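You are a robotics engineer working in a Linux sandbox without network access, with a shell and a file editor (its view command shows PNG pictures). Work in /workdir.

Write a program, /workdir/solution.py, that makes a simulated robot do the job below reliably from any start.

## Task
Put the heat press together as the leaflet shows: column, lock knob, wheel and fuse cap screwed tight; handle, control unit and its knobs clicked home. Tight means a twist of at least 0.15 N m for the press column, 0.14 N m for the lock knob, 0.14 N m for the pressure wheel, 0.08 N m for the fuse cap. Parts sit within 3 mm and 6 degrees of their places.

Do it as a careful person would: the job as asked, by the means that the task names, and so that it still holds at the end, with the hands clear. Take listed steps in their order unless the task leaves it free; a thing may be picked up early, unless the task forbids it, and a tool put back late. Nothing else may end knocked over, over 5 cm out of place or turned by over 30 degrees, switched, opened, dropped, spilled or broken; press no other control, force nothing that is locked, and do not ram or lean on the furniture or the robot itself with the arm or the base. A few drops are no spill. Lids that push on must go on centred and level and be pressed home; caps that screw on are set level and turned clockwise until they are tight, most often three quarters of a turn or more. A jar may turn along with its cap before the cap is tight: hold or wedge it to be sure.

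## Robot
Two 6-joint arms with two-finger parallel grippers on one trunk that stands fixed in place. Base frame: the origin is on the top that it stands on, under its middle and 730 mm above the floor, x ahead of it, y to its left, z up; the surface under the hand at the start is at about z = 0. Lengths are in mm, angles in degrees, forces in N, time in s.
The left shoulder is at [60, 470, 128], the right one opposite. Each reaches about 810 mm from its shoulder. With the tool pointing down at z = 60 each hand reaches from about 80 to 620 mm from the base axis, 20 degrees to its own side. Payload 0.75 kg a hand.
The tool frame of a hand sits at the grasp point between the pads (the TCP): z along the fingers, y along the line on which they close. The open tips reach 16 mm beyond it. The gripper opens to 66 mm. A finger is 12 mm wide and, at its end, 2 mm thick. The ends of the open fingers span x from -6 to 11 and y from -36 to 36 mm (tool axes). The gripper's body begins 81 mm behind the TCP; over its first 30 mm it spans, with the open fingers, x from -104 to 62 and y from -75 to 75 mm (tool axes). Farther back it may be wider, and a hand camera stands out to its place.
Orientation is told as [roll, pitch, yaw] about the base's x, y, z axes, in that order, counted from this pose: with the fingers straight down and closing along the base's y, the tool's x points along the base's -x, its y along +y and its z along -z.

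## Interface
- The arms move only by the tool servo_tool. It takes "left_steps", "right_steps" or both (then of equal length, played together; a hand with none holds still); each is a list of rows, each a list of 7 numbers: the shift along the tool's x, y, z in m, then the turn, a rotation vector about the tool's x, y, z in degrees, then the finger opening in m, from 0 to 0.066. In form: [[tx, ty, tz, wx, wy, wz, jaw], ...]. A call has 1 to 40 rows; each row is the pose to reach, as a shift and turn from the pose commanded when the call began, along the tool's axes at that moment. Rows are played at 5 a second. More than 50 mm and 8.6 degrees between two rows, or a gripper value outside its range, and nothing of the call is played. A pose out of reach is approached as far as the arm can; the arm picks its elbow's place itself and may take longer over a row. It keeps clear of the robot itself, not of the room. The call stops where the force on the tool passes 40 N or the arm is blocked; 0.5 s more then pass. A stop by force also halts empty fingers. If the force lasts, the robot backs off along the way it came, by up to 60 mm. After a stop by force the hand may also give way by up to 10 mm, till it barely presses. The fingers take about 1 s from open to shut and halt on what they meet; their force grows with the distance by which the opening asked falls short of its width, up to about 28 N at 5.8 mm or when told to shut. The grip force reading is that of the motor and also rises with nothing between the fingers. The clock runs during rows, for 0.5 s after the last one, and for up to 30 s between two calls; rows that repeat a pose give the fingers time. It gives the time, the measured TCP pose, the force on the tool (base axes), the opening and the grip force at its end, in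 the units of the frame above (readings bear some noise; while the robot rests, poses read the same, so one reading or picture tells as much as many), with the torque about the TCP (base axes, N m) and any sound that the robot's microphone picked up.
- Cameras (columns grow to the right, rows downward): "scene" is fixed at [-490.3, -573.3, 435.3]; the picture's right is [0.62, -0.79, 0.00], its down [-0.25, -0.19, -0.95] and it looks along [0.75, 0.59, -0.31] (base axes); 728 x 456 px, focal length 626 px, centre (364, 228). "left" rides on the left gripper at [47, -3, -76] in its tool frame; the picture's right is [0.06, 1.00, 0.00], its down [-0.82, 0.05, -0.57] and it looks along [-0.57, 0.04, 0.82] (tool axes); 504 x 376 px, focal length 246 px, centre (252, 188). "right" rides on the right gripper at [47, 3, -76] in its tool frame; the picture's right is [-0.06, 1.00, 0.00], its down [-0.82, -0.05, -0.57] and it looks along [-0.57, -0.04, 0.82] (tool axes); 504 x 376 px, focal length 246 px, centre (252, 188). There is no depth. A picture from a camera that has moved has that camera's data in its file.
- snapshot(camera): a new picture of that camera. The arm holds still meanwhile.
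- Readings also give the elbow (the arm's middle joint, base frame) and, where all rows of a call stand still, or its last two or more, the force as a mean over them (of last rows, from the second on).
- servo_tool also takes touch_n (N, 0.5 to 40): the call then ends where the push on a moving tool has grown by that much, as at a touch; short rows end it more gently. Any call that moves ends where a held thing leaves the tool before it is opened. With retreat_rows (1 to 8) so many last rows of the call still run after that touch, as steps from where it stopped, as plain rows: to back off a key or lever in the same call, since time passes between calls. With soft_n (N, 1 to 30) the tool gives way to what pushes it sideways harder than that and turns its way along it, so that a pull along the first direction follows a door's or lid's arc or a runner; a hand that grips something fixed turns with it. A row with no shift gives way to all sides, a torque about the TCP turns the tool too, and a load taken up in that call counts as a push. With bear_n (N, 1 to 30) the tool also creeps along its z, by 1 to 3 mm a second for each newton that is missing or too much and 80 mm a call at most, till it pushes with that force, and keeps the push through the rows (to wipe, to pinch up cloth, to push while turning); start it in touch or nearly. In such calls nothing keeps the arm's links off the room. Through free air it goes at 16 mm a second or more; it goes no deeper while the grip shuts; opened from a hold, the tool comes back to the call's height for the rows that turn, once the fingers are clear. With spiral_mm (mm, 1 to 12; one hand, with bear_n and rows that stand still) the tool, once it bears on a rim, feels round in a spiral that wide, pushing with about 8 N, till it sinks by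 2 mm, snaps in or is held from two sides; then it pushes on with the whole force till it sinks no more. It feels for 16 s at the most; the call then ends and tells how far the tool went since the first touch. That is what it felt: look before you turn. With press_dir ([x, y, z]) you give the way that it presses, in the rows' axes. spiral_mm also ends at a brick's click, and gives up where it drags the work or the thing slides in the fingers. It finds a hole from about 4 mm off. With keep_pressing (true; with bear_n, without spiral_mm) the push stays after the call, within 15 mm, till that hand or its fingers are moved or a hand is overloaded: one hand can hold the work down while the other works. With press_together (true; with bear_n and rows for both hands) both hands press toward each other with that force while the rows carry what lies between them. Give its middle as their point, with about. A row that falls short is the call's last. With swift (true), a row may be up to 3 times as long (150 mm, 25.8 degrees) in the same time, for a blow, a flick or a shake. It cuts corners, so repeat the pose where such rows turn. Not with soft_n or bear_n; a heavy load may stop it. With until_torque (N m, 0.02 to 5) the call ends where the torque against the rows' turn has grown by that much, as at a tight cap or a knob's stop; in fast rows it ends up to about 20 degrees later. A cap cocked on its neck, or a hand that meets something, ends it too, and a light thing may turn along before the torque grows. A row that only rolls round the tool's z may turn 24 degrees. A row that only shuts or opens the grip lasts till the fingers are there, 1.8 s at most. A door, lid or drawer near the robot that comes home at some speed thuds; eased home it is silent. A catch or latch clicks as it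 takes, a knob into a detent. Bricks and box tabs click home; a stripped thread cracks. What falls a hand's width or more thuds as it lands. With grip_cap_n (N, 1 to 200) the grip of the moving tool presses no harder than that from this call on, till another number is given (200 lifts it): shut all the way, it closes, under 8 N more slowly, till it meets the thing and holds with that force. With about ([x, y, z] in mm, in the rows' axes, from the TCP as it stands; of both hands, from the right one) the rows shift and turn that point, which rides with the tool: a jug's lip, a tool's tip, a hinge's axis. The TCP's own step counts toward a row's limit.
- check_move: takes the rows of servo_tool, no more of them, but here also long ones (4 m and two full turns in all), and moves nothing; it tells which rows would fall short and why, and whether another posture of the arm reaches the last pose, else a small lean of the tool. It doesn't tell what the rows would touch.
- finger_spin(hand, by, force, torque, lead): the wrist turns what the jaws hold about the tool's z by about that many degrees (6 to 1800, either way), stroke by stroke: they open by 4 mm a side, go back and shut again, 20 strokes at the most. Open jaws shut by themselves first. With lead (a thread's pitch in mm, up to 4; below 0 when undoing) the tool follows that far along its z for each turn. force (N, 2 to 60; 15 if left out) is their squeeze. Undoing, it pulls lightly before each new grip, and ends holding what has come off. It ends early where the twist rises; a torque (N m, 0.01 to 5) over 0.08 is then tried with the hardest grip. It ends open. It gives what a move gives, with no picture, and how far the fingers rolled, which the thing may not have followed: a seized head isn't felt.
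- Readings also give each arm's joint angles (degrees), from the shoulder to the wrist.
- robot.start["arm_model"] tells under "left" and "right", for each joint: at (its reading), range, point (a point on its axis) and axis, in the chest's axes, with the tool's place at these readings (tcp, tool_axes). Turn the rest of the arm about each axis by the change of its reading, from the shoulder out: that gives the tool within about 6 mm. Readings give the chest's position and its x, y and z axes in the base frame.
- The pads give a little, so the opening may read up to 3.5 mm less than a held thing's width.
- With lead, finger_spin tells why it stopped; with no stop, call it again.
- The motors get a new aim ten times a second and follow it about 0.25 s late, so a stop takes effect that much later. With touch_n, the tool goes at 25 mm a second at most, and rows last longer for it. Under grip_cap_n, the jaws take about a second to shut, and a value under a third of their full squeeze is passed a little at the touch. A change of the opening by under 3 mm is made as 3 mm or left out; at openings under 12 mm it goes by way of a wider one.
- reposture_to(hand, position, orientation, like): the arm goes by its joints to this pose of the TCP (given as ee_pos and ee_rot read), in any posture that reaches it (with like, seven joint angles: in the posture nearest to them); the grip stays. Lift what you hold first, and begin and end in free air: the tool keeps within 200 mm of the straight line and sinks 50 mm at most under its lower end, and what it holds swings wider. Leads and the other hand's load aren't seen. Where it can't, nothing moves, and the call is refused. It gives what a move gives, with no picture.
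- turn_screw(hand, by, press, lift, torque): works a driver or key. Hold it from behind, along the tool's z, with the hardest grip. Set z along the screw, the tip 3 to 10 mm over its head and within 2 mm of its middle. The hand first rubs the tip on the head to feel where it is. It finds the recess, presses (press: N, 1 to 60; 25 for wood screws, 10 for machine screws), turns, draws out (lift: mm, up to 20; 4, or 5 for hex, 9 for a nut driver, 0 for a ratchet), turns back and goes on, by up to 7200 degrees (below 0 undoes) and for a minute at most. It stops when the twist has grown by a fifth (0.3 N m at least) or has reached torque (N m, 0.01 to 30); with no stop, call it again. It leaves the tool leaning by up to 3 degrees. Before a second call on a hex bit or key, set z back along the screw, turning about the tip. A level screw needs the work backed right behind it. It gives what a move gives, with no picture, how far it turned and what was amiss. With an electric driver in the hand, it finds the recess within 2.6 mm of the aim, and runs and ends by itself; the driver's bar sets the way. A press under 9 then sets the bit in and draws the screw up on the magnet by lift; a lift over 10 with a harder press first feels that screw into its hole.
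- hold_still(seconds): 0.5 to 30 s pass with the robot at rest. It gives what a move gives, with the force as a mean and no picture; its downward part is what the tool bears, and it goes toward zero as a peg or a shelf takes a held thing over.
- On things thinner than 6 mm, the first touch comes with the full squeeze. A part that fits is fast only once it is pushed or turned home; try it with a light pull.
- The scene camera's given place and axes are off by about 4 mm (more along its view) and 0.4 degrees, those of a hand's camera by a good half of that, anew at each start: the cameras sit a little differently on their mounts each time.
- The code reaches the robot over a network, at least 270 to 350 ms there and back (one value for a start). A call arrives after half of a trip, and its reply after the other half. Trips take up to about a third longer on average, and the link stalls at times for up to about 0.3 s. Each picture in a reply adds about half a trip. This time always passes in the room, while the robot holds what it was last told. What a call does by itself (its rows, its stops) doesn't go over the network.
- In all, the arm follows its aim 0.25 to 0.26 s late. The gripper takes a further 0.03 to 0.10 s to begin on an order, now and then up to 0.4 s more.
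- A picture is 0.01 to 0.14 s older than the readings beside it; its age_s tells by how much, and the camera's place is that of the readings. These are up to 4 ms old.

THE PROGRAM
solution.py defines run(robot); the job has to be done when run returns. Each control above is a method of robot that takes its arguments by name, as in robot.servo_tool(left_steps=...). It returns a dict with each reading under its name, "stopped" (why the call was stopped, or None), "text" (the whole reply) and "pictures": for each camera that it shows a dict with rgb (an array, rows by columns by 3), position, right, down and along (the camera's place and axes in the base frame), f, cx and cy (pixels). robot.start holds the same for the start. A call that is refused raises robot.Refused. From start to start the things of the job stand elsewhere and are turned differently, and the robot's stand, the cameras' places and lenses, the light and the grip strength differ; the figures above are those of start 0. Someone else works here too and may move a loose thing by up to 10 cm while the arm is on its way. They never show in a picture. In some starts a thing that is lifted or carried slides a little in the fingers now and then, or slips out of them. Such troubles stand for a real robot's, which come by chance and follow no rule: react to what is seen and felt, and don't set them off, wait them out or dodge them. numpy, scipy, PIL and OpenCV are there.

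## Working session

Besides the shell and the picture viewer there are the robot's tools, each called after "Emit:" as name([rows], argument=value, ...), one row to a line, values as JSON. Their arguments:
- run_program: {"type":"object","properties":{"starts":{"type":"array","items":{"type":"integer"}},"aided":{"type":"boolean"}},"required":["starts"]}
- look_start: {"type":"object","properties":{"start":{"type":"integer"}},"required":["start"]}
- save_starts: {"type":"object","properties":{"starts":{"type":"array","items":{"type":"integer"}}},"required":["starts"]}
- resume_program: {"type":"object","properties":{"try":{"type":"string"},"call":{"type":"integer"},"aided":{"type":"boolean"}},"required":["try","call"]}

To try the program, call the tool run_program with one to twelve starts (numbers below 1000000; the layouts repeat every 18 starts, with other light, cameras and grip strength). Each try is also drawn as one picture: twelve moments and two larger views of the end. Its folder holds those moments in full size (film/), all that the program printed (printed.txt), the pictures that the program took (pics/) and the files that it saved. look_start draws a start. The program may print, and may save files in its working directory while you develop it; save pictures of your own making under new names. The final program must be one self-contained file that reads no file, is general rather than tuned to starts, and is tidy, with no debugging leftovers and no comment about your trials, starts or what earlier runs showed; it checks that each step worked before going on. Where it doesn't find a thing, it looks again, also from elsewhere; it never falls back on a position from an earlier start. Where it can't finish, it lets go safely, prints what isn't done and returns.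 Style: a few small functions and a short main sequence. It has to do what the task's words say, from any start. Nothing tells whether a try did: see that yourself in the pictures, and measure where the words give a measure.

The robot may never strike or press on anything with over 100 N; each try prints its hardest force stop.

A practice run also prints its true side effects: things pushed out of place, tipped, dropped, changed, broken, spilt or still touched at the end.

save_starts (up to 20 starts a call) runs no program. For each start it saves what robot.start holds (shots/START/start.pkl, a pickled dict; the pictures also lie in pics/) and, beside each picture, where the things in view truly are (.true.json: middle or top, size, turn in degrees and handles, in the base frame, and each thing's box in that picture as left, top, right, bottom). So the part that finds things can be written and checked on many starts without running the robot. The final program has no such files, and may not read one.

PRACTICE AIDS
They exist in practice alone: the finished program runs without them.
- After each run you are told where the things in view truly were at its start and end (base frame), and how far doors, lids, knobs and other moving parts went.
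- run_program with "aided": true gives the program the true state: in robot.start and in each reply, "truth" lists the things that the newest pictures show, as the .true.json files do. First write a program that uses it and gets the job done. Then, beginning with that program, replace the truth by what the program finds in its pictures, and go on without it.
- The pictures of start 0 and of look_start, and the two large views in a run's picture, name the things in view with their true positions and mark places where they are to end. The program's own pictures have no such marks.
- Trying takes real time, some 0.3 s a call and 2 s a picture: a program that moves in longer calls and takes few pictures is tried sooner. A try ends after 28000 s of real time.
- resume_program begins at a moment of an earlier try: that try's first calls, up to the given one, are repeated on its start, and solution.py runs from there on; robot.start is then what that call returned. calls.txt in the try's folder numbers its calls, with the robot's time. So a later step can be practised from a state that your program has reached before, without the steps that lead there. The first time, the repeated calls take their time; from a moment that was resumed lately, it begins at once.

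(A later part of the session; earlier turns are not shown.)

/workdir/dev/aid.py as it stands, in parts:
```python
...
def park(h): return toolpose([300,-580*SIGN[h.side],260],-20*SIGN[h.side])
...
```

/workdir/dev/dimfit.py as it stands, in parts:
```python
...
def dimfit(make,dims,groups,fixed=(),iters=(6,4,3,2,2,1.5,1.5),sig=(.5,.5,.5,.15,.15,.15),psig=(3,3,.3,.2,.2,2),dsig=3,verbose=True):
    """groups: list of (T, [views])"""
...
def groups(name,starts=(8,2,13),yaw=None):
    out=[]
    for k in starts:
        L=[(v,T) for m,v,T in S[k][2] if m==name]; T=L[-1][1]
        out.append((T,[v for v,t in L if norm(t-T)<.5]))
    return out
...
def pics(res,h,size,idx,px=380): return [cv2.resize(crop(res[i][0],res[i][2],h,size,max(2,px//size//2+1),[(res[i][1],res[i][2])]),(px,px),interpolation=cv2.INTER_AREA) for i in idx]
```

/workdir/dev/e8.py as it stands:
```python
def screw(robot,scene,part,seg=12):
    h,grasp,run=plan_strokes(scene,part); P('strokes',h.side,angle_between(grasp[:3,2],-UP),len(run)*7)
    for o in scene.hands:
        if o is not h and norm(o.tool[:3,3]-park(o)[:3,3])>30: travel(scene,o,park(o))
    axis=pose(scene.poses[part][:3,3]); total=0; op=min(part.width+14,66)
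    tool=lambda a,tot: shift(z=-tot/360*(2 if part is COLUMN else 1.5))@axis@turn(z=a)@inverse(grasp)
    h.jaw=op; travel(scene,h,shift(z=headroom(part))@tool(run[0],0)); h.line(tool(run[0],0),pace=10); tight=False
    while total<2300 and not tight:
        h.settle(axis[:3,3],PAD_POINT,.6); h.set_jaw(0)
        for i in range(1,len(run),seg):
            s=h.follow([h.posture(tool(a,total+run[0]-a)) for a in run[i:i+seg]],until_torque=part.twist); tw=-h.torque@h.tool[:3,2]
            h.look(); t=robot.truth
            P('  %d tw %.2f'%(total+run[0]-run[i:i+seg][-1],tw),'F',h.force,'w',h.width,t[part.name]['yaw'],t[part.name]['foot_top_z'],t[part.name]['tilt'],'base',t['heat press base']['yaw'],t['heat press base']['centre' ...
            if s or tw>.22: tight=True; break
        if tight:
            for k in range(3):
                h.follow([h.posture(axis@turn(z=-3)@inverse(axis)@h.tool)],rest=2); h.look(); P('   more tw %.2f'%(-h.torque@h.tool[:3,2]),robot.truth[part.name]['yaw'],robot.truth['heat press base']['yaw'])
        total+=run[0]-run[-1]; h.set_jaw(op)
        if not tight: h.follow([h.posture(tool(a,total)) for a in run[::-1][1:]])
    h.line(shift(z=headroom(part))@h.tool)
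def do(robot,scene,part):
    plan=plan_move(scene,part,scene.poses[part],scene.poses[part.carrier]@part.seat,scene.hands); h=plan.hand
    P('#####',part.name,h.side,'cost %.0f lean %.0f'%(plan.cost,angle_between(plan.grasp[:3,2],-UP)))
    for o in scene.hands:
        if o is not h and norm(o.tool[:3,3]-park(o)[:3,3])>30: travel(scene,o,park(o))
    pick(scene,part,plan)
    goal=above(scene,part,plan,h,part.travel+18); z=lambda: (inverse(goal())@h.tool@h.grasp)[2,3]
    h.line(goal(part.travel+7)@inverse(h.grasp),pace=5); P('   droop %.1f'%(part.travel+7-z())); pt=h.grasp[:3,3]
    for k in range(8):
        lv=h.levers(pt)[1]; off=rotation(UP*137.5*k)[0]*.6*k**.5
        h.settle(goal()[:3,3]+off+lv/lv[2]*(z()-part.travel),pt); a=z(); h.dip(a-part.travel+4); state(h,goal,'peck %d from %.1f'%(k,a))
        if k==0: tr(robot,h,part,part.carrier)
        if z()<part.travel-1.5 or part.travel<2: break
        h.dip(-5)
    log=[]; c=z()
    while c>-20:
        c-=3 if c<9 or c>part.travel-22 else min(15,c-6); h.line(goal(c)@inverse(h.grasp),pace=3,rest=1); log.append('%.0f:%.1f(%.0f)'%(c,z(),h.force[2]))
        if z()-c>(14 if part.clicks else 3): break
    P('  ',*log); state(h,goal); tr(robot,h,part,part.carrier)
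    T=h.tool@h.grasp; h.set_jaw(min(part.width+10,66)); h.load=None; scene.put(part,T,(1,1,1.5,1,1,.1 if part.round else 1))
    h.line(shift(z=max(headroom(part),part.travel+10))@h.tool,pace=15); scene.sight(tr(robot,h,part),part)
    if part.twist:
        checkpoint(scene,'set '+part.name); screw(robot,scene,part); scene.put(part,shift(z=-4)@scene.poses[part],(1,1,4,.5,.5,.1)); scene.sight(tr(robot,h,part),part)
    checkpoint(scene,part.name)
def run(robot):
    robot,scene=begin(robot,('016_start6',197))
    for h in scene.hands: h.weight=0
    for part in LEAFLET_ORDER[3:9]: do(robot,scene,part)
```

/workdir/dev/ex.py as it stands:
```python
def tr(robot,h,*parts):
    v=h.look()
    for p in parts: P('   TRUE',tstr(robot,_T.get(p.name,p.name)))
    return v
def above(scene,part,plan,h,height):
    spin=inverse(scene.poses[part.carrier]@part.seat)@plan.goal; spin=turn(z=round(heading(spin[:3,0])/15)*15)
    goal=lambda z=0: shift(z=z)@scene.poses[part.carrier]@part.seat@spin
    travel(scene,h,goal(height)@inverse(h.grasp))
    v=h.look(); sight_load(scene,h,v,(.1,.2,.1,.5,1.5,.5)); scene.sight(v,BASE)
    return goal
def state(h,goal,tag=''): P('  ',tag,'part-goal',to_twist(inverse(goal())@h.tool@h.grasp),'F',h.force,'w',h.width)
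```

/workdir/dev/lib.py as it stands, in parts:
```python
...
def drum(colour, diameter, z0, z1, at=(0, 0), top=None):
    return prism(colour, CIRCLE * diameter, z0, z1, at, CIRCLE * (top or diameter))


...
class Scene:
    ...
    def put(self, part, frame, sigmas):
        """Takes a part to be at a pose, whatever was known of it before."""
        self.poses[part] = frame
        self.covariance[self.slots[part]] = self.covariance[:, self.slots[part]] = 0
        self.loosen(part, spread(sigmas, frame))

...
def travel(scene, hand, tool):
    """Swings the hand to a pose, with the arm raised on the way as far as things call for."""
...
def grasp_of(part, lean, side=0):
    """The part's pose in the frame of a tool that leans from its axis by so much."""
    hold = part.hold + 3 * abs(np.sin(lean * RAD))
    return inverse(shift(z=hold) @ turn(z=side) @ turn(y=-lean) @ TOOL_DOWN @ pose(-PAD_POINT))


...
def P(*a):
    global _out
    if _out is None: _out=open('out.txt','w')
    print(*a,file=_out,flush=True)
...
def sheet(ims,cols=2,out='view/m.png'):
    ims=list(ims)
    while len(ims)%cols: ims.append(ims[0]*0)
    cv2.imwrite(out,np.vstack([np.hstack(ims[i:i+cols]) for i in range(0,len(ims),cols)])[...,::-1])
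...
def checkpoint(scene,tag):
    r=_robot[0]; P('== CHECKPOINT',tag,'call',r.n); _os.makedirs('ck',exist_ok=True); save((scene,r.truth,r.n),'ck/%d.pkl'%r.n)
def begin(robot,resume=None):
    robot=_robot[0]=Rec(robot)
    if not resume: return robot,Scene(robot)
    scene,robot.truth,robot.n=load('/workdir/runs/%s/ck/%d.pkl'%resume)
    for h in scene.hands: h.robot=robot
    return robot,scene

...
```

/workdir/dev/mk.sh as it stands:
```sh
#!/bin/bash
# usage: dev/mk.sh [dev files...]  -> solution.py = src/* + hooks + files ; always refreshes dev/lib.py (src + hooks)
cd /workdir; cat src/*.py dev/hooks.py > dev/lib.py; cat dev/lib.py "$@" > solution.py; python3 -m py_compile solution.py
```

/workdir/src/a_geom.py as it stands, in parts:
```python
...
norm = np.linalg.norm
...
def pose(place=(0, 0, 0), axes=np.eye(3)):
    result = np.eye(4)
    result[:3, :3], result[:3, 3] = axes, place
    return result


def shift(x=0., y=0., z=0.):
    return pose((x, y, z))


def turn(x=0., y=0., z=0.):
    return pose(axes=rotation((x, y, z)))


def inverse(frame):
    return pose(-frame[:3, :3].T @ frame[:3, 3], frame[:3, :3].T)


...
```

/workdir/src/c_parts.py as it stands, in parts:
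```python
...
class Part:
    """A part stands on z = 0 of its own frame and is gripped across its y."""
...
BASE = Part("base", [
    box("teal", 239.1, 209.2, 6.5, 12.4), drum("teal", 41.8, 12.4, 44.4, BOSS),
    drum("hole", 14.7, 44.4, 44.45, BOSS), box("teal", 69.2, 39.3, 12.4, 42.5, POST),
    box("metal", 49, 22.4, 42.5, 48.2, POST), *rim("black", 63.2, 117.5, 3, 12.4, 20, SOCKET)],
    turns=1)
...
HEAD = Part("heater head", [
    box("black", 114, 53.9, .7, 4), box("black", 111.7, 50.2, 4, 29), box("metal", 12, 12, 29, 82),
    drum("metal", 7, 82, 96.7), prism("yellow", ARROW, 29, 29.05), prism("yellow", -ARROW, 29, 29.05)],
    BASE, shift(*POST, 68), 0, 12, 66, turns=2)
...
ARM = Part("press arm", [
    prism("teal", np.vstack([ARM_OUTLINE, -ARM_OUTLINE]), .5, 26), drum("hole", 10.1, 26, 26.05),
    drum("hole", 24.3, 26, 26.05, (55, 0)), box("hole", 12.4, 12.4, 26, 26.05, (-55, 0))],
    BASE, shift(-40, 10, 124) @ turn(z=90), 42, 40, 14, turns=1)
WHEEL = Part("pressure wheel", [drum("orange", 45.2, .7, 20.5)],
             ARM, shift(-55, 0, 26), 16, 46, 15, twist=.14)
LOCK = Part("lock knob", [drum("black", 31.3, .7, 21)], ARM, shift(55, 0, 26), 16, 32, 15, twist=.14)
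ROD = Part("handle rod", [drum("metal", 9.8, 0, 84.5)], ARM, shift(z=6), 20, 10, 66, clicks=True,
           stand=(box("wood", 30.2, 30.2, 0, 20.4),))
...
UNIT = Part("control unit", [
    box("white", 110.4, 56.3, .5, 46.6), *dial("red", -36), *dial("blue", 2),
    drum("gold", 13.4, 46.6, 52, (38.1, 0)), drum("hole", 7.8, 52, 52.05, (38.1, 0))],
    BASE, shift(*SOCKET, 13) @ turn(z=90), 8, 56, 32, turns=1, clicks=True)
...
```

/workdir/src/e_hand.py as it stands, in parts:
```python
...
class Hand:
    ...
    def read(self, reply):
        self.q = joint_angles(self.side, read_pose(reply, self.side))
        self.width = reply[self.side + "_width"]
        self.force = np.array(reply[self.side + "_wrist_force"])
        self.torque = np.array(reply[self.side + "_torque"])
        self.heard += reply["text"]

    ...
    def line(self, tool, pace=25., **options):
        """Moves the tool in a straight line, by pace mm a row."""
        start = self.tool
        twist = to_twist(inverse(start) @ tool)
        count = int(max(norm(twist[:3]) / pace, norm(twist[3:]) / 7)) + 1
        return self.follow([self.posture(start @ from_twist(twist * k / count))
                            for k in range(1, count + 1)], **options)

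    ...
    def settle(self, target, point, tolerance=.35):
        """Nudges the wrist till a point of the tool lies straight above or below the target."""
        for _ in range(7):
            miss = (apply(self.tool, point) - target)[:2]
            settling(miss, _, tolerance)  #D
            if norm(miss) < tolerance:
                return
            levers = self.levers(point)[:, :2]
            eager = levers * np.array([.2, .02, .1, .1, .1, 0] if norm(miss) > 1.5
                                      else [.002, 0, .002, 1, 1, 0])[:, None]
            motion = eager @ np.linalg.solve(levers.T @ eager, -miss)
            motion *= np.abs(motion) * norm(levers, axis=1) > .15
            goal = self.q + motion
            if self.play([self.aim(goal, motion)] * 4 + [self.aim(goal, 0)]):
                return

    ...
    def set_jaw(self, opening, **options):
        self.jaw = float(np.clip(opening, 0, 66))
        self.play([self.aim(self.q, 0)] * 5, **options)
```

View /workdir/view/m.png

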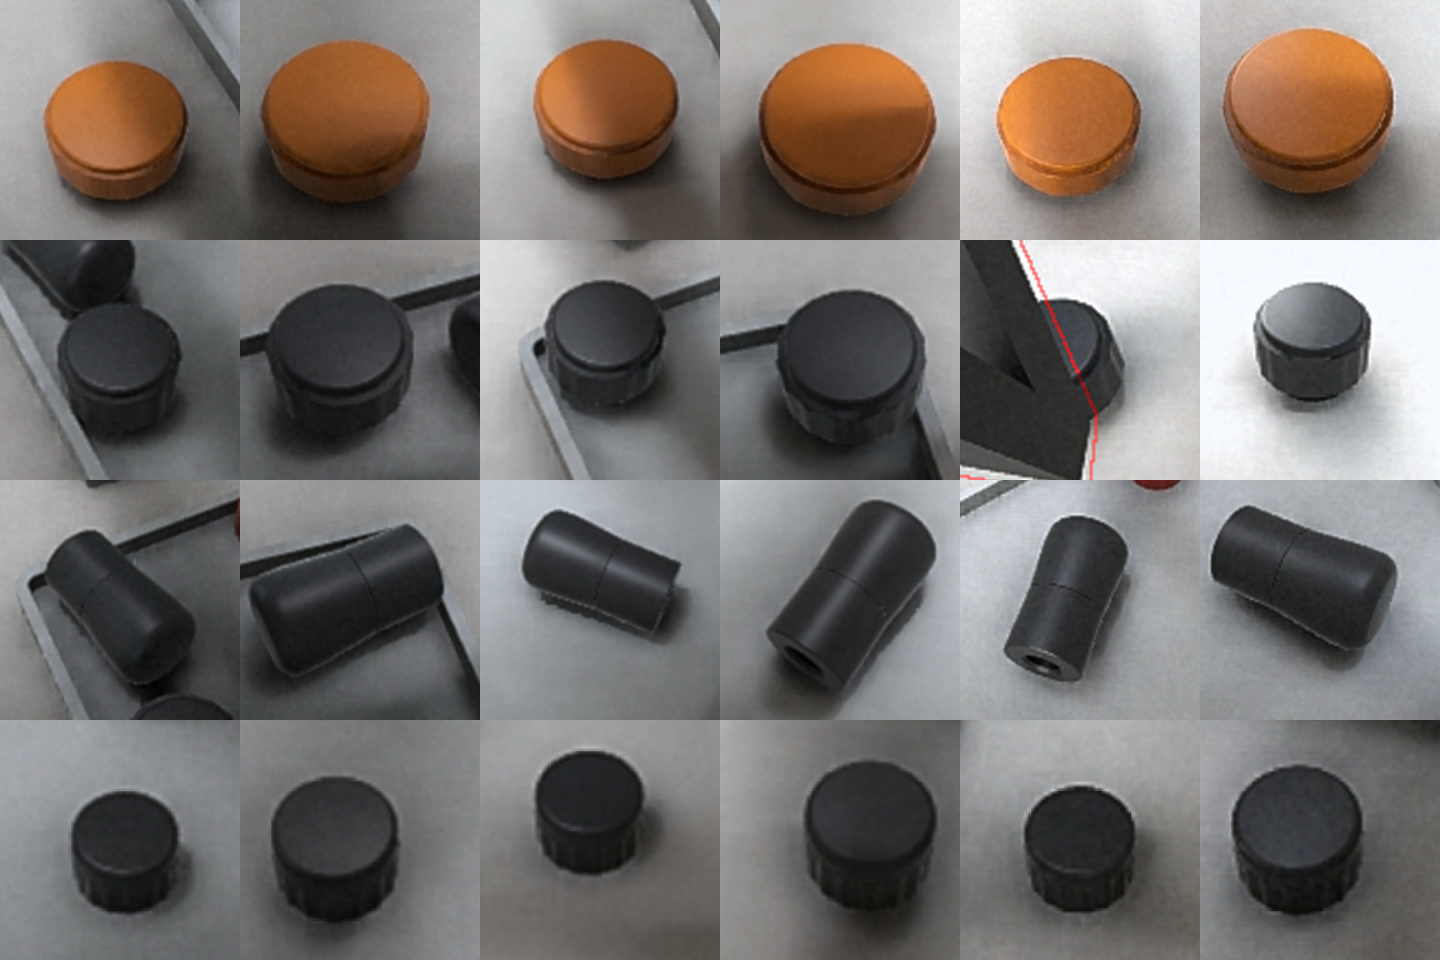

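```bash
cd /workdir; cat dev/bundle.py; cat > /tmp/v.py <<'E'
import sys; sys.path.insert(0,'/workdir/dev')
from models import *
def lock(D=32,z0=6,h=20,d=29,H=23,hub=18): return [drum('black',hub,0,z0),drum('black',D,z0,h),drum('black',d,h,H)]
def wheel(D=46,z0=6,h=20,d=43,H=23,hub=18): return [drum('orange',hub,0,z0),drum('orange',D,z0,h),drum('orange',d,h,H)]
ims=[]
for n,f in (('lock knob',lock),('pressure wheel',wheel)):
    d={k:float(p.default) for k,p in inspect.signature(f).parameters.items()}
    d,res=dimfit(f,d,groups(n),fixed=('H',),psig=(3,3,1,2,2,2))
    ims+=pics(res,12,50,[1,2,6,7,11,12],240)
sheet(ims,6)
E
python3 /tmp/v.py
```

```text
from models import *
import scipy.linalg
idx={}; prior=[]
def alloc(key,sig):
    idx[key]=np.arange(len(prior),len(prior)+len(sig)); prior.extend(sig)
for n in M: alloc(n,[2.]*len(DIMS[n]))
obs=[]
for k,(hands,lm,views,truth) in S.items():
    for h in hands:
        alloc((k,h.side),ERROR_SIGMAS*np.r_[[1]*12,[1]*6]); alloc((k,h.side,'lens'),[.01,.02]); h.e0=h.errors.copy()
    first={}
    for n,v,T in views: first.setdefault(n,T)
    for n in M: alloc((k,n),[.35,.35,.25,.1,.1,.35] if n not in('press column','handle rod','fuse','pressure wheel') else [.5,.5,.25,.8,.8,1])
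    for i,(n,v,T) in enumerate(views):
        if n in M and norm(T-first[n])<.1: alloc((k,i),[.2,.2,.2,.07,.07,.07]); obs.append((k,i,n,v,T))
    alloc((k,'g'),[10,10,5,.1,.1,2])
prior=np.array(prior); x=np.zeros(len(prior)); x0=x.copy()
for k,(hands,lm,views,truth) in S.items():
    for h in hands: x[idx[k,h.side]]=h.e0
    x[idx[k,'g']]=to_twist(lm.pose@inverse(views[0][2]))
def frame(k,i,n,v,T): return from_twist(x[idx[k,'g']])@T@from_twist(x[idx[k,n]])@from_twist(x[idx[k,i]])
for reach in (8,6,4,3,2,2,1.5,1.5):
    A=np.diag(1/prior**2); b=-x/prior**2; sh={}; Q={}
    for n in M:
        d={a:z+w for (a,z),w in zip(DIMS[n].items(),x[idx[n]])}; s=M[n](**d); E=edges_of(s)
        sh[n]=(s,E,[(edges_of(M[n](**{**d,a:d[a]+.01}))-E)/.01 for a in d],d)
    for k,i,n,v,T in obs:
        h=v.hand; h.errors=x[idx[k,h.side]]; s,E,dE,_=sh[n]; W=frame(k,i,n,v,T); F=inverse(v.camera)@W
        o=visible_outline(v,s,F,[],3)
        if len(o.points)<8: continue
        gaps,sc=nearest_edges(v,o,reach); J=pixel_jacobian(v,F,o.points,o.normals)
        sp=E[:,3:6]-E[:,:3]; t=np.clip(((o.points[:,None]-E[:,:3])*sp).sum(2)/((sp**2).sum(1)+1e-9),0,1)
        e=norm(E[:,:3]+t[...,None]*sp-o.points[:,None],axis=2).argmin(1); t=t[np.arange(len(e)),e][:,None]
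        Jd=np.array([((d[e,:3]*(1-t)+d[e,3:6]*t)*J[:,:3]).sum(1) for d in dE]).T
        r=o.pixels-v.centre; rn=(r*o.normals).sum(1); Jl=np.c_[rn,rn*(r**2).sum(1)/v.focal**2]
        gaps=gaps-Jl@x[idx[k,h.side,'lens']]
        Jw=J[:,:3]@W[:3,:3].T; Jg=np.c_[Jw,np.cross(apply(W,o.points),Jw)*RAD]
        JJ=np.c_[Jd,J,J,-J@h.error_jacobian(v.q,W),Jl,Jg]; ii=np.r_[idx[n],idx[k,n],idx[k,i],idx[k,h.side],idx[k,h.side,'lens'],idx[k,'g']]
        w=sc**2/(1+(gaps/(reach*.4))**2)/max(1,reach/2)**2
        A[np.ix_(ii,ii)]+=JJ.T@(JJ*w[:,None]); b[ii]+=JJ.T@(w*gaps); Q.setdefault(n,[]).append(np.mean(((abs(gaps)<1)&(sc>.25))[o.border]))
    x+=scipy.linalg.solve(A,b,assume_a='pos')
for n in M: print(n,' '.join('%s=%.1f'%kv for kv in sh[n][3].items()),'| q',(np.array(Q[n][:15])*100).astype(int))
for k in S:
    print(k,'g',x[idx[k,'g']])
    for s in SIGN: print('  ',s,x[idx[k,s]],x[idx[k,s,'lens']]*100)
print('view rms',np.sqrt(np.mean([x[idx[k,i]]**2 for k,i,*_ in obs],0)),'pose rms',np.sqrt(np.mean([x[idx[k,n]]**2 for k in S for n in M],0)))
ims=[]
for n,h,size,sel in (('control unit',30,120,(1,2,3)),('handle rod',45,60,(1,)),('fuse',18,36,(1,)),('lock knob',10,42,(1,)),('heater head',50,110,(1,)),('heat press base',10,110,(1,))):
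    L=[(v,sh[n][0],frame(k,i,m,v,T)) for k,i,m,v,T in obs if m==n]; ims+=pics(L,h,size,sel)
sheet(ims,4)
D=31.5(0.1) z0=7.5(0.3) h=21.0(0.2) d=29.3(0.2) hub=18.0(3.0)
 q [0.65 0.57 0.74 0.86 0.27 0.51 0.35 0.45 0.31 0.31 0.89 0.95 0.28 0.26] 
 pose [[3.1, -1.3, -1.5, -0.9, -0.4, 0.0], [-1.7, 3.4, -0.0, 1.8, 2.5, 0.3], [3.8, -3.2, -1.0, -1.1, -1.6, 0.1]] view rms [0.48 0.45 0.22 0.01 0.01 0.  ]
D=45.2(0.1) z0=8.4(0.2) h=22.8(0.1) d=45.0(0.1) hub=18.0(3.0)
 q [0.91 0.94 0.86 0.95 0.64 0.94 0.93 0.8  0.94 0.91 0.96 0.95 0.87 0.91 0.71] 
 pose [[-0.0, 3.5, -3.5, 1.6, -0.2, -0.4], [-3.9, 0.1, -0.7, 0.2, 1.4, 0.1], [1.8, -4.4, -2.5, -1.7, -1.3, 0.2]] view rms [0.34 0.39 0.38 0.03 0.03 0.  ]
```

View /workdir/view/m.png

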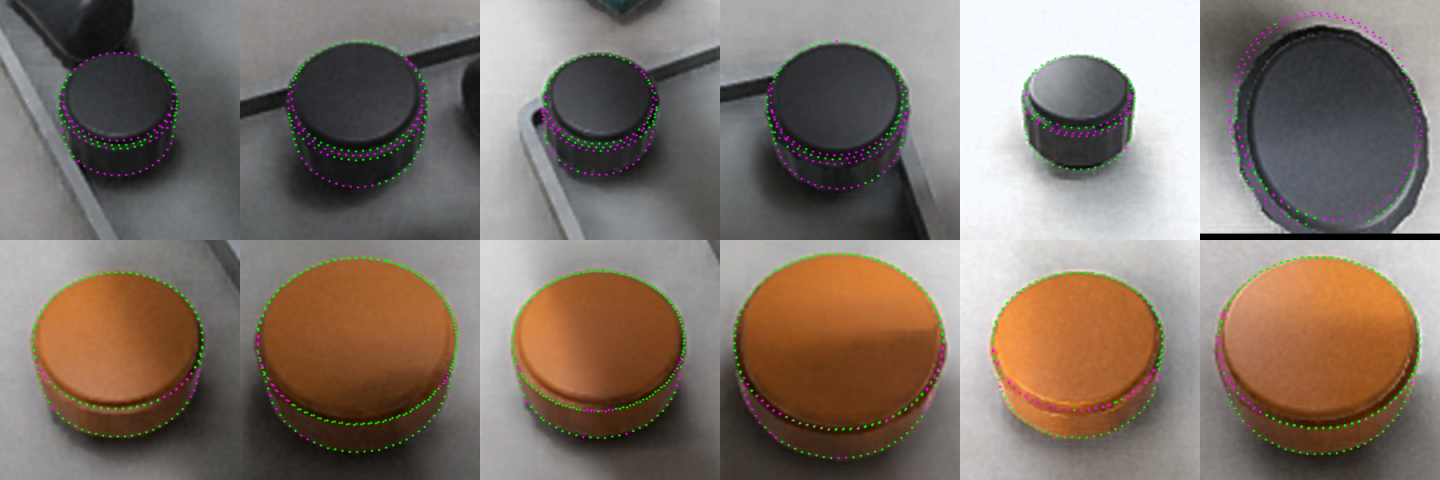

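```bash
cd /workdir; python3 - <<'E'
import re
s=open('dev/models.py').read()
s=re.sub(r"def lock.*\n","def lock(D=31.5,z0=6,h=20,d=29,H=23): return [drum('black',18,0,z0),drum('black',D,z0,h),drum('black',D,h,H,top=d)]\n",s)
s=re.sub(r"def wheel.*\n","def wheel(D=45.3,z0=6,h=20,d=43,H=23): return [drum('orange',18,0,z0),drum('orange',D,z0,h),drum('orange',D,h,H,top=d)]\n",s)
open('dev/models.py','w').write(s)
E
cd dev && time (cd /workdir; PYTHONPATH=dev python3 dev/bundle.py | grep -i "lock\|wheel\|knob\|cap\|rms")
```

```text
Traceback (most recent call last):
  File "/workdir/dev/bundle.py", line 1, in <module>
    from models import *
  File "/workdir/dev/models.py", line 2, in <module>
    from dimfit import *
  File "/workdir/dev/dimfit.py", line 2, in <module>
    from show import *
  File "/workdir/dev/show.py", line 2, in <module>
    from lib_old import *
  File "/workdir/dev/lib_old.py", line 9, in <module>
    import cv2
ModuleNotFoundError: No module named 'cv2'

real	0m0.067s
user	0m0.049s
sys	0m0.011s
```

```bash
cd /workdir; time (python3 dev/bundle.py | grep -i "lock\|wheel\|knob\|cap\|rms")
```

```text
time knob D=21.5 H=14.8 | q [100  97 100  97  92  95  97 100 100 100 100  98  96]
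heat knob D=21.4 H=14.8 | q [ 96  97  92  89  80 100  95  98  97  85 100 100 100 100 100]
fuse cap D=20.3 H=12.9 | q [100 100 100  97  76 100  90 100  97  74 100 100 100 100  92]
lock knob D=31.3 z0=6.1 h=20.1 d=30.2 H=21.1 | q [77 62 71 84 62 70 70 73 83 58 90]
pressure wheel D=45.2 z0=6.5 h=20.1 d=45.2 H=20.0 | q [95 96 97 99 90 94 98 92 97 91 94 95 96 98 97]
view rms [0.09 0.09 0.06 0.01 0.01 0.01] pose rms [0.23 0.18 0.11 0.06 0.1  0.1 ]
real	0m15.407s
user	0m24.707s
sys	0m1.405s
```

```bash
cd /workdir; python3 - <<'E'
import re
s=open('src/c_parts.py').read()
s=s.replace('''[drum("orange", 45.2, .7, 20.5)],''','''[drum("orange", 18, 0, 7), drum("orange", 45.2, 7, 20.8)],''')
s=s.replace('''LOCK = Part("lock knob", [drum("black", 31.3, .7, 21)], ARM, shift(55, 0, 26), 16, 32, 15, twist=.14)''','''LOCK = Part("lock knob", [drum("black", 18, 0, 7), drum("black", 31.3, 7, 21.2)],
            ARM, shift(55, 0, 26), 16, 32, 15, twist=.14)''')
open('src/c_parts.py','w').write(s)
s=open('src/e_hand.py').read()
s=s.replace('''            levers = self.levers(point)[:, :2]
            eager = levers * np.array([.2, .02, .1, .1, .1, 0] if norm(miss) > 1.5
                                      else [.002, 0, .002, 1, 1, 0])[:, None]
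''','''            if norm(miss) > 2:
                self.line(shift(*-miss) @ self.tool, rest=3)
                continue
            levers = self.levers(point)[:, :2]
            eager = levers * np.array([.002, 0, .002, 1, 1, 0])[:, None]
''')
open('src/e_hand.py','w').write(s)
s=open('dev/e8.py').read()
s=s.replace(",until_torque=part.twist","")
s=s[:s.index('def run(')]+'''def run(robot):
    robot,scene=begin(robot,('017_start6',340))
    screw(robot,scene,WHEEL,6); checkpoint(scene,'wheel')
    for part in (LOCK,ROD): do(robot,scene,part)
'''
open('dev/e8.py','w').write(s)
E
dev/mk.sh dev/aid.py dev/ex.py dev/e8.py
```

```text
(no output)
```

Emit:
resume_program(try="017_start6", call=340, aided=true)

```text
start 6: the program crashed; ended at 1210 s after 253 calls; force stops 0; side effects: lp lever is still touched; picture: runs/018_start6/film.png
truly, at the start (base frame, mm): heat press base middle [330.0, 112.0, 25.0], turned -96.0 degrees; lower platen middle [265.0, 425.0, 15.0], turned 15.0 degrees; silicone pad middle [320.0, 335.0, 11.0], turned -4.0 degrees; heater head middle [400.0, 442.0, 54.0], turned -90.0 degrees; coil spring middle [50.0, 328.0, 13.0], turned 47.0 degrees; spacer tube middle [109.0, 264.0, 40.0], turned 29.0 degrees; press arm middle [475.0, 417.0, 18.0], turned 0.0 degrees; press column middle [465.0, 298.0, 73.0], turned -90.0 degrees; lock knob middle [52.0, -92.0, 12.0], turned -155.0 degrees; pressure wheel middle [264.0, -93.0, 17.0], turned 34.0 degrees; handle rod middle [460.0, -285.0, 48.0], turned -90.0 degrees; handle grip middle [124.0, -290.0, 13.0], turned -98.0 degrees; control unit middle [425.0, -125.0, 34.0], turned -90.0 degrees; heat knob middle [331.0, -108.0, 13.0], turned 50.0 degrees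; time knob middle [369.0, -180.0, 13.0], turned -19.0 degrees; fuse cap middle [488.0, -369.0, 7.0], turned -140.0 degrees
truly, at the end (base frame, mm): heat press base middle [330.0, 113.0, 25.0], turned -96.0 degrees; lower platen middle [290.0, 157.0, 50.0], turned -97.0 degrees; silicone pad middle [290.0, 158.0, 62.0], turned -97.0 degrees; heater head middle [290.0, 163.0, 117.0], turned -103.0 degrees; coil spring middle [290.0, 162.0, 111.0], turned -74.0 degrees; spacer tube middle [399.0, 145.0, 85.0], turned -37.0 degrees; press arm middle [345.0, 154.0, 137.0], turned -99.0 degrees; fuse middle [384.0, -285.0, 21.0], turned -90.0 degrees; lock knob middle [399.0, 145.0, 162.0], turned -59.0 degrees; pressure wheel middle [290.0, 163.0, 162.0], turned -102.0 degrees; handle rod middle [458.0, -286.0, 77.0], turned -90.0 degrees; handle grip middle [124.0, -290.0, 13.0], turned -98.0 degrees; control unit middle [425.0, -125.0, 34.0], turned -90.0 degrees; heat knob middle [331.0, -108.0, 13.0], turned 50.0 degrees; time knob middle [368.0, -180.0, 13.0], turned -19.0 degrees; fuse cap middle [488.0, -369.0, 7.0], turned -140.0 degrees
Traceback (most recent call last):
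  File "solution.py", line 1073, in run
    for part in (LOCK,ROD): do(robot,scene,part)
                            ~~^^^^^^^^^^^^^^^^^^
  File "solution.py", line 1052, in do
    goal=above(scene,part,plan,h,part.travel+18); z=lambda: (inverse(goal())@h.tool@h.grasp)[2,3]
  File "solution.py", line 1022, in above
    travel(scene,h,goal(height)@inverse(h.grasp))
    ~~~~~~^^^^^^^^^^^^^^^^^^^^^^^^^^^^^^^^^^^^^^^
  File "solution.py", line 766, in travel
    raise Trouble(f"the {hand.side} hand cannot get there")
<run_path>.Trouble: the right hand cannot get there
```

```bash
cd /workdir; cat runs/018_start6/out.txt
```

```text
strokes left 0.00011459665254114654 329
   settle 1.3 0.4
  42 tw 0.02 F [-6.   6.5  0.5] w 44.4 -93.0 [155.0, 178.0] 0 base -96.0 [330.0, 112.0]
  84 tw 0.09 F [-3.5  8.5  0.7] w 44.4 -135.0 [155.0, 178.0] 0 base -96.0 [330.0, 112.0]
  126 tw 0.09 F [-2.5  6.3  0.1] w 44.4 -177.0 [155.0, 178.0] 0 base -96.0 [330.0, 112.0]
  168 tw 0.05 F [ 8.4 -9.6  4.3] w 44.4 141.0 [155.0, 178.0] 0 base -96.0 [330.0, 112.0]
  210 tw 0.01 F [  7.4 -10.6   4.5] w 44.4 98.0 [155.0, 178.0] 0 base -96.0 [330.0, 112.0]
  252 tw 0.03 F [  5.9 -10.    4.6] w 44.4 56.0 [154.0, 178.0] 0 base -96.0 [330.0, 112.0]
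  294 tw 0.07 F [ 5.8 -8.6  4.4] w 44.4 15.0 [154.0, 177.0] 0 base -96.0 [330.0, 112.0]
  322 tw 0.02 F [  5.5 -10.3   4.4] w 44.1 -14.0 [154.0, 177.0] 0 base -96.0 [330.0, 112.0]
   settle 1.3 0.6 0.2
  364 tw 0.02 F [-7.9  9.1 -0.7] w 44.8 -57.0 [154.0, 177.0] 0 base -96.0 [330.0, 112.0]
  406 tw 0.07 F [-7.1 11.4 -0.8] w 44.8 -99.0 [154.0, 178.0] 0 base -96.0 [330.0, 112.0]
  448 tw 0.11 F [-5.7  9.9 -1.9] w 44.8 -141.0 [154.0, 177.0] 0 base -96.0 [330.0, 112.0]
  490 tw 0.07 F [  9.5 -10.2   1.8] w 44.8 177.0 [154.0, 177.0] 0 base -96.0 [330.0, 112.0]
  532 tw 0.07 F [ 5.5 -6.7  0.1] w 44.8 135.0 [154.0, 177.0] 0 base -96.0 [330.0, 112.0]
  574 tw 0.03 F [ 5.5 -8.2  0.9] w 44.8 93.0 [153.0, 177.0] 0 base -96.0 [330.0, 112.0]
  616 tw 0.06 F [ 5.5 -8.7  2.3] w 44.8 51.0 [153.0, 177.0] 0 base -96.0 [330.0, 112.0]
  644 tw 0.05 F [ 4.8 -6.4  0.9] w 44.8 23.0 [153.0, 177.0] 0 base -96.0 [330.0, 112.0]
   settle 1.1 0.6 0.6 0.5
  686 tw 0.09 F [-6.5  6.8  0.8] w 44.4 -18.0 [153.0, 176.0] 0 base -96.0 [330.0, 112.0]
  728 tw 0.00 F [-6.4 10.2  0.1] w 44.4 -60.0 [153.0, 176.0] 0 base -96.0 [330.0, 112.0]
  770 tw 0.04 F [-6.1  8.9 -2.4] w 44.4 -102.0 [153.0, 176.0] 0 base -96.0 [330.0, 112.0]
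  812 tw 0.09 F [ 6.8 -9.   1.4] w 44.4 -144.0 [153.0, 176.0] 0 base -96.0 [330.0, 112.0]
  854 tw 0.08 F [  8.3 -10.6   1.7] w 44.4 174.0 [152.0, 176.0] 0 base -96.0 [330.0, 112.0]
  896 tw 0.06 F [  7.5 -10.1   1.1] w 44.4 132.0 [152.0, 176.0] 0 base -96.0 [330.0, 112.0]
  938 tw 0.04 F [  5.4 -10.5   3.3] w 44.4 90.0 [152.0, 175.0] 0 base -96.0 [330.0, 112.0]
  966 tw 0.04 F [ 2.4 -3.3  0.5] w 44.4 62.0 [152.0, 175.0] 0 base -96.0 [330.0, 112.0]
   settle 2.0 1.0 1.1 0.7 0.4
  1008 tw 0.03 F [-5.8  5.1 -6.4] w 43.4 20.0 [152.0, 176.0] 0 base -96.0 [330.0, 112.0]
  1050 tw 0.07 F [-5.7  9.7 -8.3] w 43.4 -22.0 [153.0, 176.0] 1 base -96.0 [330.0, 112.0]
  1092 tw 0.07 F [-3.9  7.9 -7.7] w 43.4 -64.0 [153.0, 177.0] 1 base -96.0 [330.0, 112.0]
  1134 tw 0.07 F [ 7.1 -7.5  0.2] w 43.4 -106.0 [152.0, 175.0] 1 base -96.0 [330.0, 112.0]
  1176 tw 0.05 F [ 7.4 -7.8  0.6] w 43.4 -148.0 [152.0, 176.0] 1 base -96.0 [330.0, 112.0]
  1218 tw 0.05 F [  9.5 -11.2   0.6] w 43.4 169.0 [151.0, 175.0] 1 base -96.0 [330.0, 112.0]
  1260 tw 0.00 F [  8.1 -11.3   0.4] w 43.4 127.0 [151.0, 175.0] 1 base -96.0 [330.0, 112.0]
  1288 tw 0.07 F [  8.7 -10.6   0.3] w 43.4 100.0 [151.0, 175.0] 1 base -96.0 [330.0, 112.0]
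   settle 1.1 0.4
  1330 tw 0.06 F [-8.9 10.6  0.4] w 44.4 58.0 [151.0, 174.0] 0 base -96.0 [330.0, 112.0]
  1372 tw 0.05 F [-5.5 10.1 -2.5] w 44.4 17.0 [151.0, 174.0] 0 base -96.0 [330.0, 112.0]
  1414 tw 0.07 F [-5.1  7.4  0. ] w 44.4 -26.0 [151.0, 174.0] 0 base -96.0 [330.0, 112.0]
  1456 tw 0.06 F [ 8.8 -9.3  4.5] w 44.4 -68.0 [150.0, 173.0] 0 base -96.0 [330.0, 112.0]
  1498 tw 0.52 F [ 7.1 -9.2  3.4] w 44.8 -101.0 [150.0, 173.0] 0 base -96.0 [330.0, 112.0]
   more tw 0.51 -102.0 -96.0
   more tw 0.47 -102.0 -96.0
   more tw 0.46 -102.0 -96.0
== CHECKPOINT wheel call 452
##### lock knob left cost 22 lean 10
 454 see lock knob q0.88 n68 d[ 1.1  0.3 -1.   0.   0.1 -0. ] err [-1.1 -0.7 -1.4] tilt 0/0.0
   settle 1.7 2.1 0.9 0.9 0.9 0.2
 461 see lock knob q0.80 n96 d[-0.2  0.2 -1.2  0.   0.   0.1] err [-1.  -0.8 -1.5] tilt 0/0.0
   at grasp [-0.83  0.07  3.91  0.02 -0.02  0.09]
   width 30.1 moved [-0.61 -0.2   2.39 -0.06 -0.07  0.17]
 463 load lock knob q0.73 n58 d[-0.2  0.3  0.  -0.   0.  -0. ] err [-0.9 -0.8 -1.5] tilt 0/0.1
 465 load lock knob q0.81 n58 d[-0.1  0.   0.   0.1  0.1  0. ] err [ 0.3 -1.4 -1.2] tilt 0/0.2
 467 load lock knob q0.36 n58 d[ 0.  -0.  -0.   0.  -0.1  0. ] err [-0.1 -1.3  0.8] tilt 1/0.7
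 467 see base q0.98 n104 d[-0.   0.1  0.1  0.   0.   0. ] err [ 0.2 -0.3 -1. ] tilt 0/0.1
   droop 4.1
   settle 1.4 0.5 0.6 0.7 0.1
   peck 0 from 19.5 part-goal [ 0.73 -0.18 12.01 -0.52  1.36  0.04] F [ 0.1 -0.9  3.9] w 30.1
   TRUE lock knob [400.0, 146.0, 173.0] yaw -52.0 tilt 2 z [161.0, 185.0]
   TRUE press arm [345.0, 154.0, 137.0] yaw -99.0 tilt 0 z [124.0, 151.0]
   9:9.2(6) 6:9.2(12)
    part-goal [ 1.09 -0.8   9.15 -0.07 -0.74  0.04] F [10.  -8.7 11.7] w 30.1
   TRUE lock knob [399.0, 145.0, 170.0] yaw -52.0 tilt 0 z [158.0, 181.0]
   TRUE press arm [345.0, 154.0, 137.0] yaw -99.0 tilt 0 z [124.0, 151.0]
   TRUE lock knob [399.0, 145.0, 170.0] yaw -52.0 tilt 0 z [158.0, 181.0]
 480 see lock knob q0.92 n73 d[ 0.1 -0.3 -0.9  0.3  0.2 -0. ] err [ 0.5 -1.1 -0.6] tilt 0/0.3
== CHECKPOINT set lock knob call 480
strokes left 0.00011459665254114654 329
  84 tw 0.09 F [-10.   10.4  -3.1] w 30.1 -134.0 [158.0, 181.0] 0 base -96.0 [330.0, 112.0]
  168 tw 0.04 F [ 13.6 -11.7   4.2] w 30.1 142.0 [158.0, 181.0] 0 base -96.0 [330.0, 112.0]
  252 tw 0.05 F [ 7.9 -7.1  0.2] w 30.1 58.0 [157.0, 180.0] 0 base -96.0 [330.0, 112.0]
  322 tw 0.06 F [ 1.8 -2.7 -1. ] w 30.1 -12.0 [157.0, 180.0] 0 base -96.0 [330.0, 112.0]
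   settle 2.1 1.0 0.3
  406 tw 0.08 F [-9.4  9.6 -2.6] w 30.4 -96.0 [157.0, 180.0] 0 base -96.0 [330.0, 112.0]
  490 tw 0.06 F [ 12.4 -10.7   0.5] w 30.4 179.0 [157.0, 180.0] 0 base -96.0 [330.0, 112.0]
  574 tw 0.08 F [ 12.  -11.    3.9] w 30.4 94.0 [156.0, 179.0] 0 base -96.0 [330.0, 112.0]
  644 tw 0.05 F [ 2.2 -4.8 -1.2] w 30.1 24.0 [156.0, 179.0] 0 base -96.0 [330.0, 112.0]
   settle 1.7 0.5
  728 tw 0.06 F [-8.2  8.7 -0.8] w 30.8 -60.0 [156.0, 179.0] 0 base -96.0 [330.0, 112.0]
  812 tw 0.06 F [ 15.4 -12.9   4.8] w 30.8 -145.0 [155.0, 178.0] 0 base -96.0 [330.0, 112.0]
  896 tw 0.04 F [ 13.3 -12.1   4. ] w 30.8 131.0 [155.0, 178.0] 0 base -96.0 [330.0, 112.0]
  966 tw 0.02 F [ 10.9 -12.    2.5] w 30.8 61.0 [155.0, 178.0] 0 base -96.0 [330.0, 112.0]
   settle 1.1 0.7 0.8 0.9 1.0 0.9 0.3
  1050 tw 0.06 F [-5.4  5.4  0.1] w 30.8 -23.0 [155.0, 178.0] 0 base -96.0 [330.0, 112.0]
  1134 tw 0.04 F [ 6.8 -5.1 -0.2] w 30.8 -106.0 [154.0, 177.0] 0 base -96.0 [330.0, 112.0]
  1218 tw 0.07 F [ 9.8 -9.5  2.1] w 30.8 170.0 [154.0, 177.0] 0 base -96.0 [330.0, 112.0]
  1288 tw 0.04 F [ 8.9 -9.1 -0.1] w 30.8 100.0 [154.0, 177.0] 0 base -96.0 [330.0, 112.0]
   settle 0.8 0.1
  1372 tw 0.06 F [-6.2  7.  -0.2] w 30.1 17.0 [153.0, 177.0] 0 base -96.0 [330.0, 112.0]
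  1456 tw 0.06 F [ 14.9 -12.6   1.2] w 30.1 -67.0 [153.0, 176.0] 0 base -96.0 [330.0, 112.0]
  1540 tw 0.07 F [10.9 -9.4  0.2] w 30.1 -151.0 [153.0, 176.0] 0 base -96.0 [330.0, 112.0]
  1610 tw 0.03 F [ 11.  -12.6   4.3] w 30.1 139.0 [153.0, 176.0] 0 base -96.0 [330.0, 112.0]
   settle 1.2 0.5
  1694 tw 0.09 F [-3.1  4.5 -0.4] w 30.4 55.0 [152.0, 175.0] 0 base -96.0 [330.0, 112.0]
  1778 tw 0.09 F [ 5.7 -5.5 -3. ] w 30.4 -29.0 [152.0, 175.0] 0 base -96.0 [330.0, 112.0]
  1862 tw 0.05 F [ 6.4 -6.6 -1.1] w 30.4 -114.0 [152.0, 175.0] 0 base -96.0 [330.0, 112.0]
  1932 tw 0.06 F [ 10.6 -11.8   4.1] w 30.4 176.0 [152.0, 175.0] 0 base -96.0 [330.0, 112.0]
   settle 1.5 1.1 0.3
  2016 tw 0.07 F [-6.2  5.9  0. ] w 30.8 92.0 [151.0, 174.0] 0 base -96.0 [330.0, 112.0]
  2100 tw 0.08 F [10.8 -8.3  1.5] w 30.8 8.0 [151.0, 174.0] 0 base -96.0 [330.0, 112.0]
  2184 tw 0.39 F [ 11.9 -12.8   4. ] w 29.7 -59.0 [151.0, 174.0] 0 base -96.0 [330.0, 112.0]
   more tw 0.44 -59.0 -96.0
   more tw 0.49 -59.0 -96.0
   more tw 0.53 -59.0 -96.0
   TRUE lock knob [399.0, 145.0, 162.0] yaw -59.0 tilt 0 z [151.0, 174.0]
 583 see lock knob q0.91 n66 d[-0.7  0.6 -4.7 -0.  -0.   0. ] err [ 0.5 -0.4 -1.1] tilt 0/0.3
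== CHECKPOINT lock knob call 583
##### handle rod right cost 10972 lean 80
 586 see handle rod q0.75 n27 d[ 0.7 -0.  -1.1 -0.   0.1 -0.1] err [ 0.5 -1.2 -0.8] tilt 0/0.0
   settle 1.2 0.5
 589 see handle rod q0.62 n116 d[-1.3 -0.7 -1.1 -0.   0.1 -0. ] err [ 0.5 -0.8 -0.8] tilt 0/0.0
   at grasp [-2.85  1.69 -1.27 -0.19 -0.18 -0.31]
   width 8.8 moved [-1.98  0.56 -1.28 -0.23 -0.05 -0.51]
 591 load handle rod q0.68 n76 d[-0.   0.  -0.  -0.1 -0.1  0. ] err [ 0.3 -1.2  0.2] tilt 1/0.2
 593 load handle rod q0.73 n72 d[ 0.5 -0.1 -0.   0.1 -0.3  0. ] err [ 1.1 -1.2  1.1] tilt 1/0.2
```

```bash
cd /workdir
python3 - <<'E'
s=open('dev/e8.py').read()
s=s.replace('''def do(robot,scene,part):
''','''def do(robot,scene,part):
    for o in scene.hands:
        if norm(o.tool[:3,3]-park(o)[:3,3])>30: travel(scene,o,park(o))
''')
s=s[:s.index('def run(')]+'''def run(robot):
    robot,scene=begin(robot,('018_start6',583))
    h=scene.hands[0]; scene.put(WHEEL,shift(290,163,150),(1,1,1,.1,.1,.1)); g=grasp_of(WHEEL,0)
    tool=lambda p,a=0: pose(p)@turn(z=-6+a)@inverse(g)
    h.jaw=60; travel(scene,h,tool((290,163,185))); h.line(tool((290,163,151)),pace=8); h.set_jaw(0)
    for y in (160,157,155,157):
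        h.line(tool((290,y,151)),pace=1,rest=3); tr(robot,h,HEAD,ARM,BASE); P(y,(h.tool@g)[:3,3],h.force)
    for a in (2,4,6):
        h.line(tool((290,157,151),a),pace=1,rest=3); tr(robot,h,HEAD,WHEEL); P(a,h.torque)
    h.set_jaw(60); h.line(tool((290,157,190))); tr(robot,h,HEAD,ARM,BASE)
    for part in (ROD,UNIT): do(robot,scene,part)
'''
open('dev/e8.py','w').write(s)
E
dev/mk.sh dev/aid.py dev/ex.py dev/e8.py
```

```text
(no output)
```

Emit:
resume_program(try="018_start6", call=583, aided=true)

```text
start 6: the program crashed; ended at 1239 s after 29 calls; force stops 0; side effects: lp lever is still touched; picture: runs/019_start6/film.png
truly, at the start (base frame, mm): heat press base middle [330.0, 112.0, 25.0], turned -96.0 degrees; lower platen middle [265.0, 425.0, 15.0], turned 15.0 degrees; silicone pad middle [320.0, 335.0, 11.0], turned -4.0 degrees; heater head middle [400.0, 442.0, 54.0], turned -90.0 degrees; coil spring middle [50.0, 328.0, 13.0], turned 47.0 degrees; spacer tube middle [109.0, 264.0, 40.0], turned 29.0 degrees; press arm middle [475.0, 417.0, 18.0], turned 0.0 degrees; press column middle [465.0, 298.0, 73.0], turned -90.0 degrees; lock knob middle [52.0, -92.0, 12.0], turned -155.0 degrees; pressure wheel middle [264.0, -93.0, 17.0], turned 34.0 degrees; handle rod middle [460.0, -285.0, 48.0], turned -90.0 degrees; handle grip middle [124.0, -290.0, 13.0], turned -98.0 degrees; control unit middle [425.0, -125.0, 34.0], turned -90.0 degrees; heat knob middle [331.0, -108.0, 13.0], turned 50.0 degrees; time knob middle [369.0, -180.0, 13.0], turned -19.0 degrees; fuse cap middle [488.0, -369.0, 7.0], turned -140.0 degrees
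truly, at the end (base frame, mm): heat press base middle [330.0, 112.0, 25.0], turned -96.0 degrees; lower platen middle [290.0, 157.0, 50.0], turned -96.0 degrees; silicone pad middle [290.0, 156.0, 62.0], turned -96.0 degrees; heater head middle [289.0, 157.0, 117.0], turned -98.0 degrees; spacer tube middle [399.0, 145.0, 85.0], turned -37.0 degrees; press arm middle [344.0, 151.0, 137.0], turned -96.0 degrees; fuse middle [385.0, -285.0, 21.0], turned -90.0 degrees; press column middle [399.0, 145.0, 99.0], turned -66.0 degrees; lock knob middle [399.0, 145.0, 163.0], turned -79.0 degrees; pressure wheel middle [289.0, 157.0, 162.0], turned -96.0 degrees; handle rod middle [459.0, -287.0, 78.0], turned -90.0 degrees; handle grip middle [124.0, -290.0, 13.0], turned -98.0 degrees; control unit middle [425.0, -125.0, 34.0], turned -90.0 degrees; heat knob middle [331.0, -108.0, 13.0], turned 50.0 degrees; time knob middle [369.0, -180.0, 13.0], turned -19.0 degrees; fuse cap middle [488.0, -369.0, 7.0], turned -140.0 degrees
Traceback (most recent call last):
  File "solution.py", line 1082, in run
    for part in (ROD,UNIT): do(robot,scene,part)
                            ~~^^^^^^^^^^^^^^^^^^
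  File "solution.py", line 1054, in do
    goal=above(scene,part,plan,h,part.travel+18); z=lambda: (inverse(goal())@h.tool@h.grasp)[2,3]
  File "solution.py", line 1022, in above
    travel(scene,h,goal(height)@inverse(h.grasp))
    ~~~~~~^^^^^^^^^^^^^^^^^^^^^^^^^^^^^^^^^^^^^^^
  File "solution.py", line 766, in travel
    raise Trouble(f"the {hand.side} hand cannot get there")
<run_path>.Trouble: the right hand cannot get there
```

```bash
cd /workdir; cat runs/019_start6/out.txt
```

```text
   TRUE heater head [291.0, 163.0, 117.0] yaw -103.0 tilt 0 z [68.0, 165.0]
   TRUE press arm [345.0, 154.0, 137.0] yaw -99.0 tilt 0 z [124.0, 151.0]
   TRUE heat press base [330.0, 112.0, 25.0] yaw -96.0 tilt 0 z [0.0, 49.0]
160 [290.35 161.27 150.61] [-5.9  8.3  0. ]
   TRUE heater head [291.0, 160.0, 117.0] yaw -102.0 tilt 0 z [68.0, 166.0]
   TRUE press arm [345.0, 153.0, 137.0] yaw -98.0 tilt 0 z [124.0, 151.0]
   TRUE heat press base [330.0, 112.0, 25.0] yaw -96.0 tilt 0 z [0.0, 49.0]
157 [290.32 158.99 150.59] [-9.1 12.1  0.1]
   TRUE heater head [291.0, 159.0, 117.0] yaw -102.0 tilt 1 z [68.0, 166.0]
   TRUE press arm [345.0, 152.0, 137.0] yaw -97.0 tilt 0 z [124.0, 151.0]
   TRUE heat press base [330.0, 112.0, 25.0] yaw -96.0 tilt 0 z [0.0, 49.0]
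155 [290.3  157.55 150.8 ] [-7.   9.3  2.4]
   TRUE heater head [290.0, 159.0, 117.0] yaw -102.0 tilt 1 z [68.0, 166.0]
   TRUE press arm [345.0, 152.0, 137.0] yaw -97.0 tilt 0 z [124.0, 151.0]
   TRUE heat press base [330.0, 112.0, 25.0] yaw -96.0 tilt 0 z [0.0, 49.0]
157 [290.27 157.56 150.67] [ 5.7 -5.9  4.2]
   TRUE heater head [290.0, 159.0, 117.0] yaw -101.0 tilt 0 z [68.0, 166.0]
   TRUE pressure wheel [290.0, 158.0, 162.0] yaw -100.0 tilt 1 z [150.0, 174.0]
2 [ 0.23  0.23 -0.13]
   TRUE heater head [290.0, 158.0, 117.0] yaw -100.0 tilt 1 z [68.0, 166.0]
   TRUE pressure wheel [290.0, 158.0, 162.0] yaw -98.0 tilt 1 z [150.0, 174.0]
4 [ 0.1   0.32 -0.14]
   TRUE heater head [289.0, 157.0, 117.0] yaw -98.0 tilt 1 z [68.0, 166.0]
   TRUE pressure wheel [290.0, 157.0, 162.0] yaw -96.0 tilt 1 z [150.0, 174.0]
6 [ 0.07  0.05 -0.12]
   TRUE heater head [289.0, 157.0, 117.0] yaw -98.0 tilt 0 z [68.0, 165.0]
   TRUE press arm [344.0, 151.0, 137.0] yaw -96.0 tilt 0 z [124.0, 151.0]
   TRUE heat press base [330.0, 112.0, 25.0] yaw -96.0 tilt 0 z [0.0, 49.0]
##### handle rod right cost 57 lean 50
 606 see handle rod q0.94 n35 d[ 0.8  0.6 -1.3 -0.   0.1 -0. ] err [ 1.  -1.1 -0.8] tilt 0/0.0
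 608 see handle rod q0.82 n136 d[-0.4 -0.3 -1.4  0.1  0.3 -0.3] err [ 1.6 -1.2 -0.8] tilt 0/0.1
   at grasp [-2.17  0.74 -0.27 -0.14  0.21 -0.19]
   width 8.8 moved [-0.68  0.05  0.24 -0.35  0.28 -0.34]
 610 load handle rod q0.87 n83 d[-0.3  0.2 -0.   0.2  0.3 -0. ] err [ 0.6 -1.5  0.2] tilt 1/0.6
 612 load handle rod q0.90 n85 d[ 0.3  0.2 -0.   0.2 -0.2  0. ] err [ 0.9 -0.8  0.6] tilt 0/0.5
```

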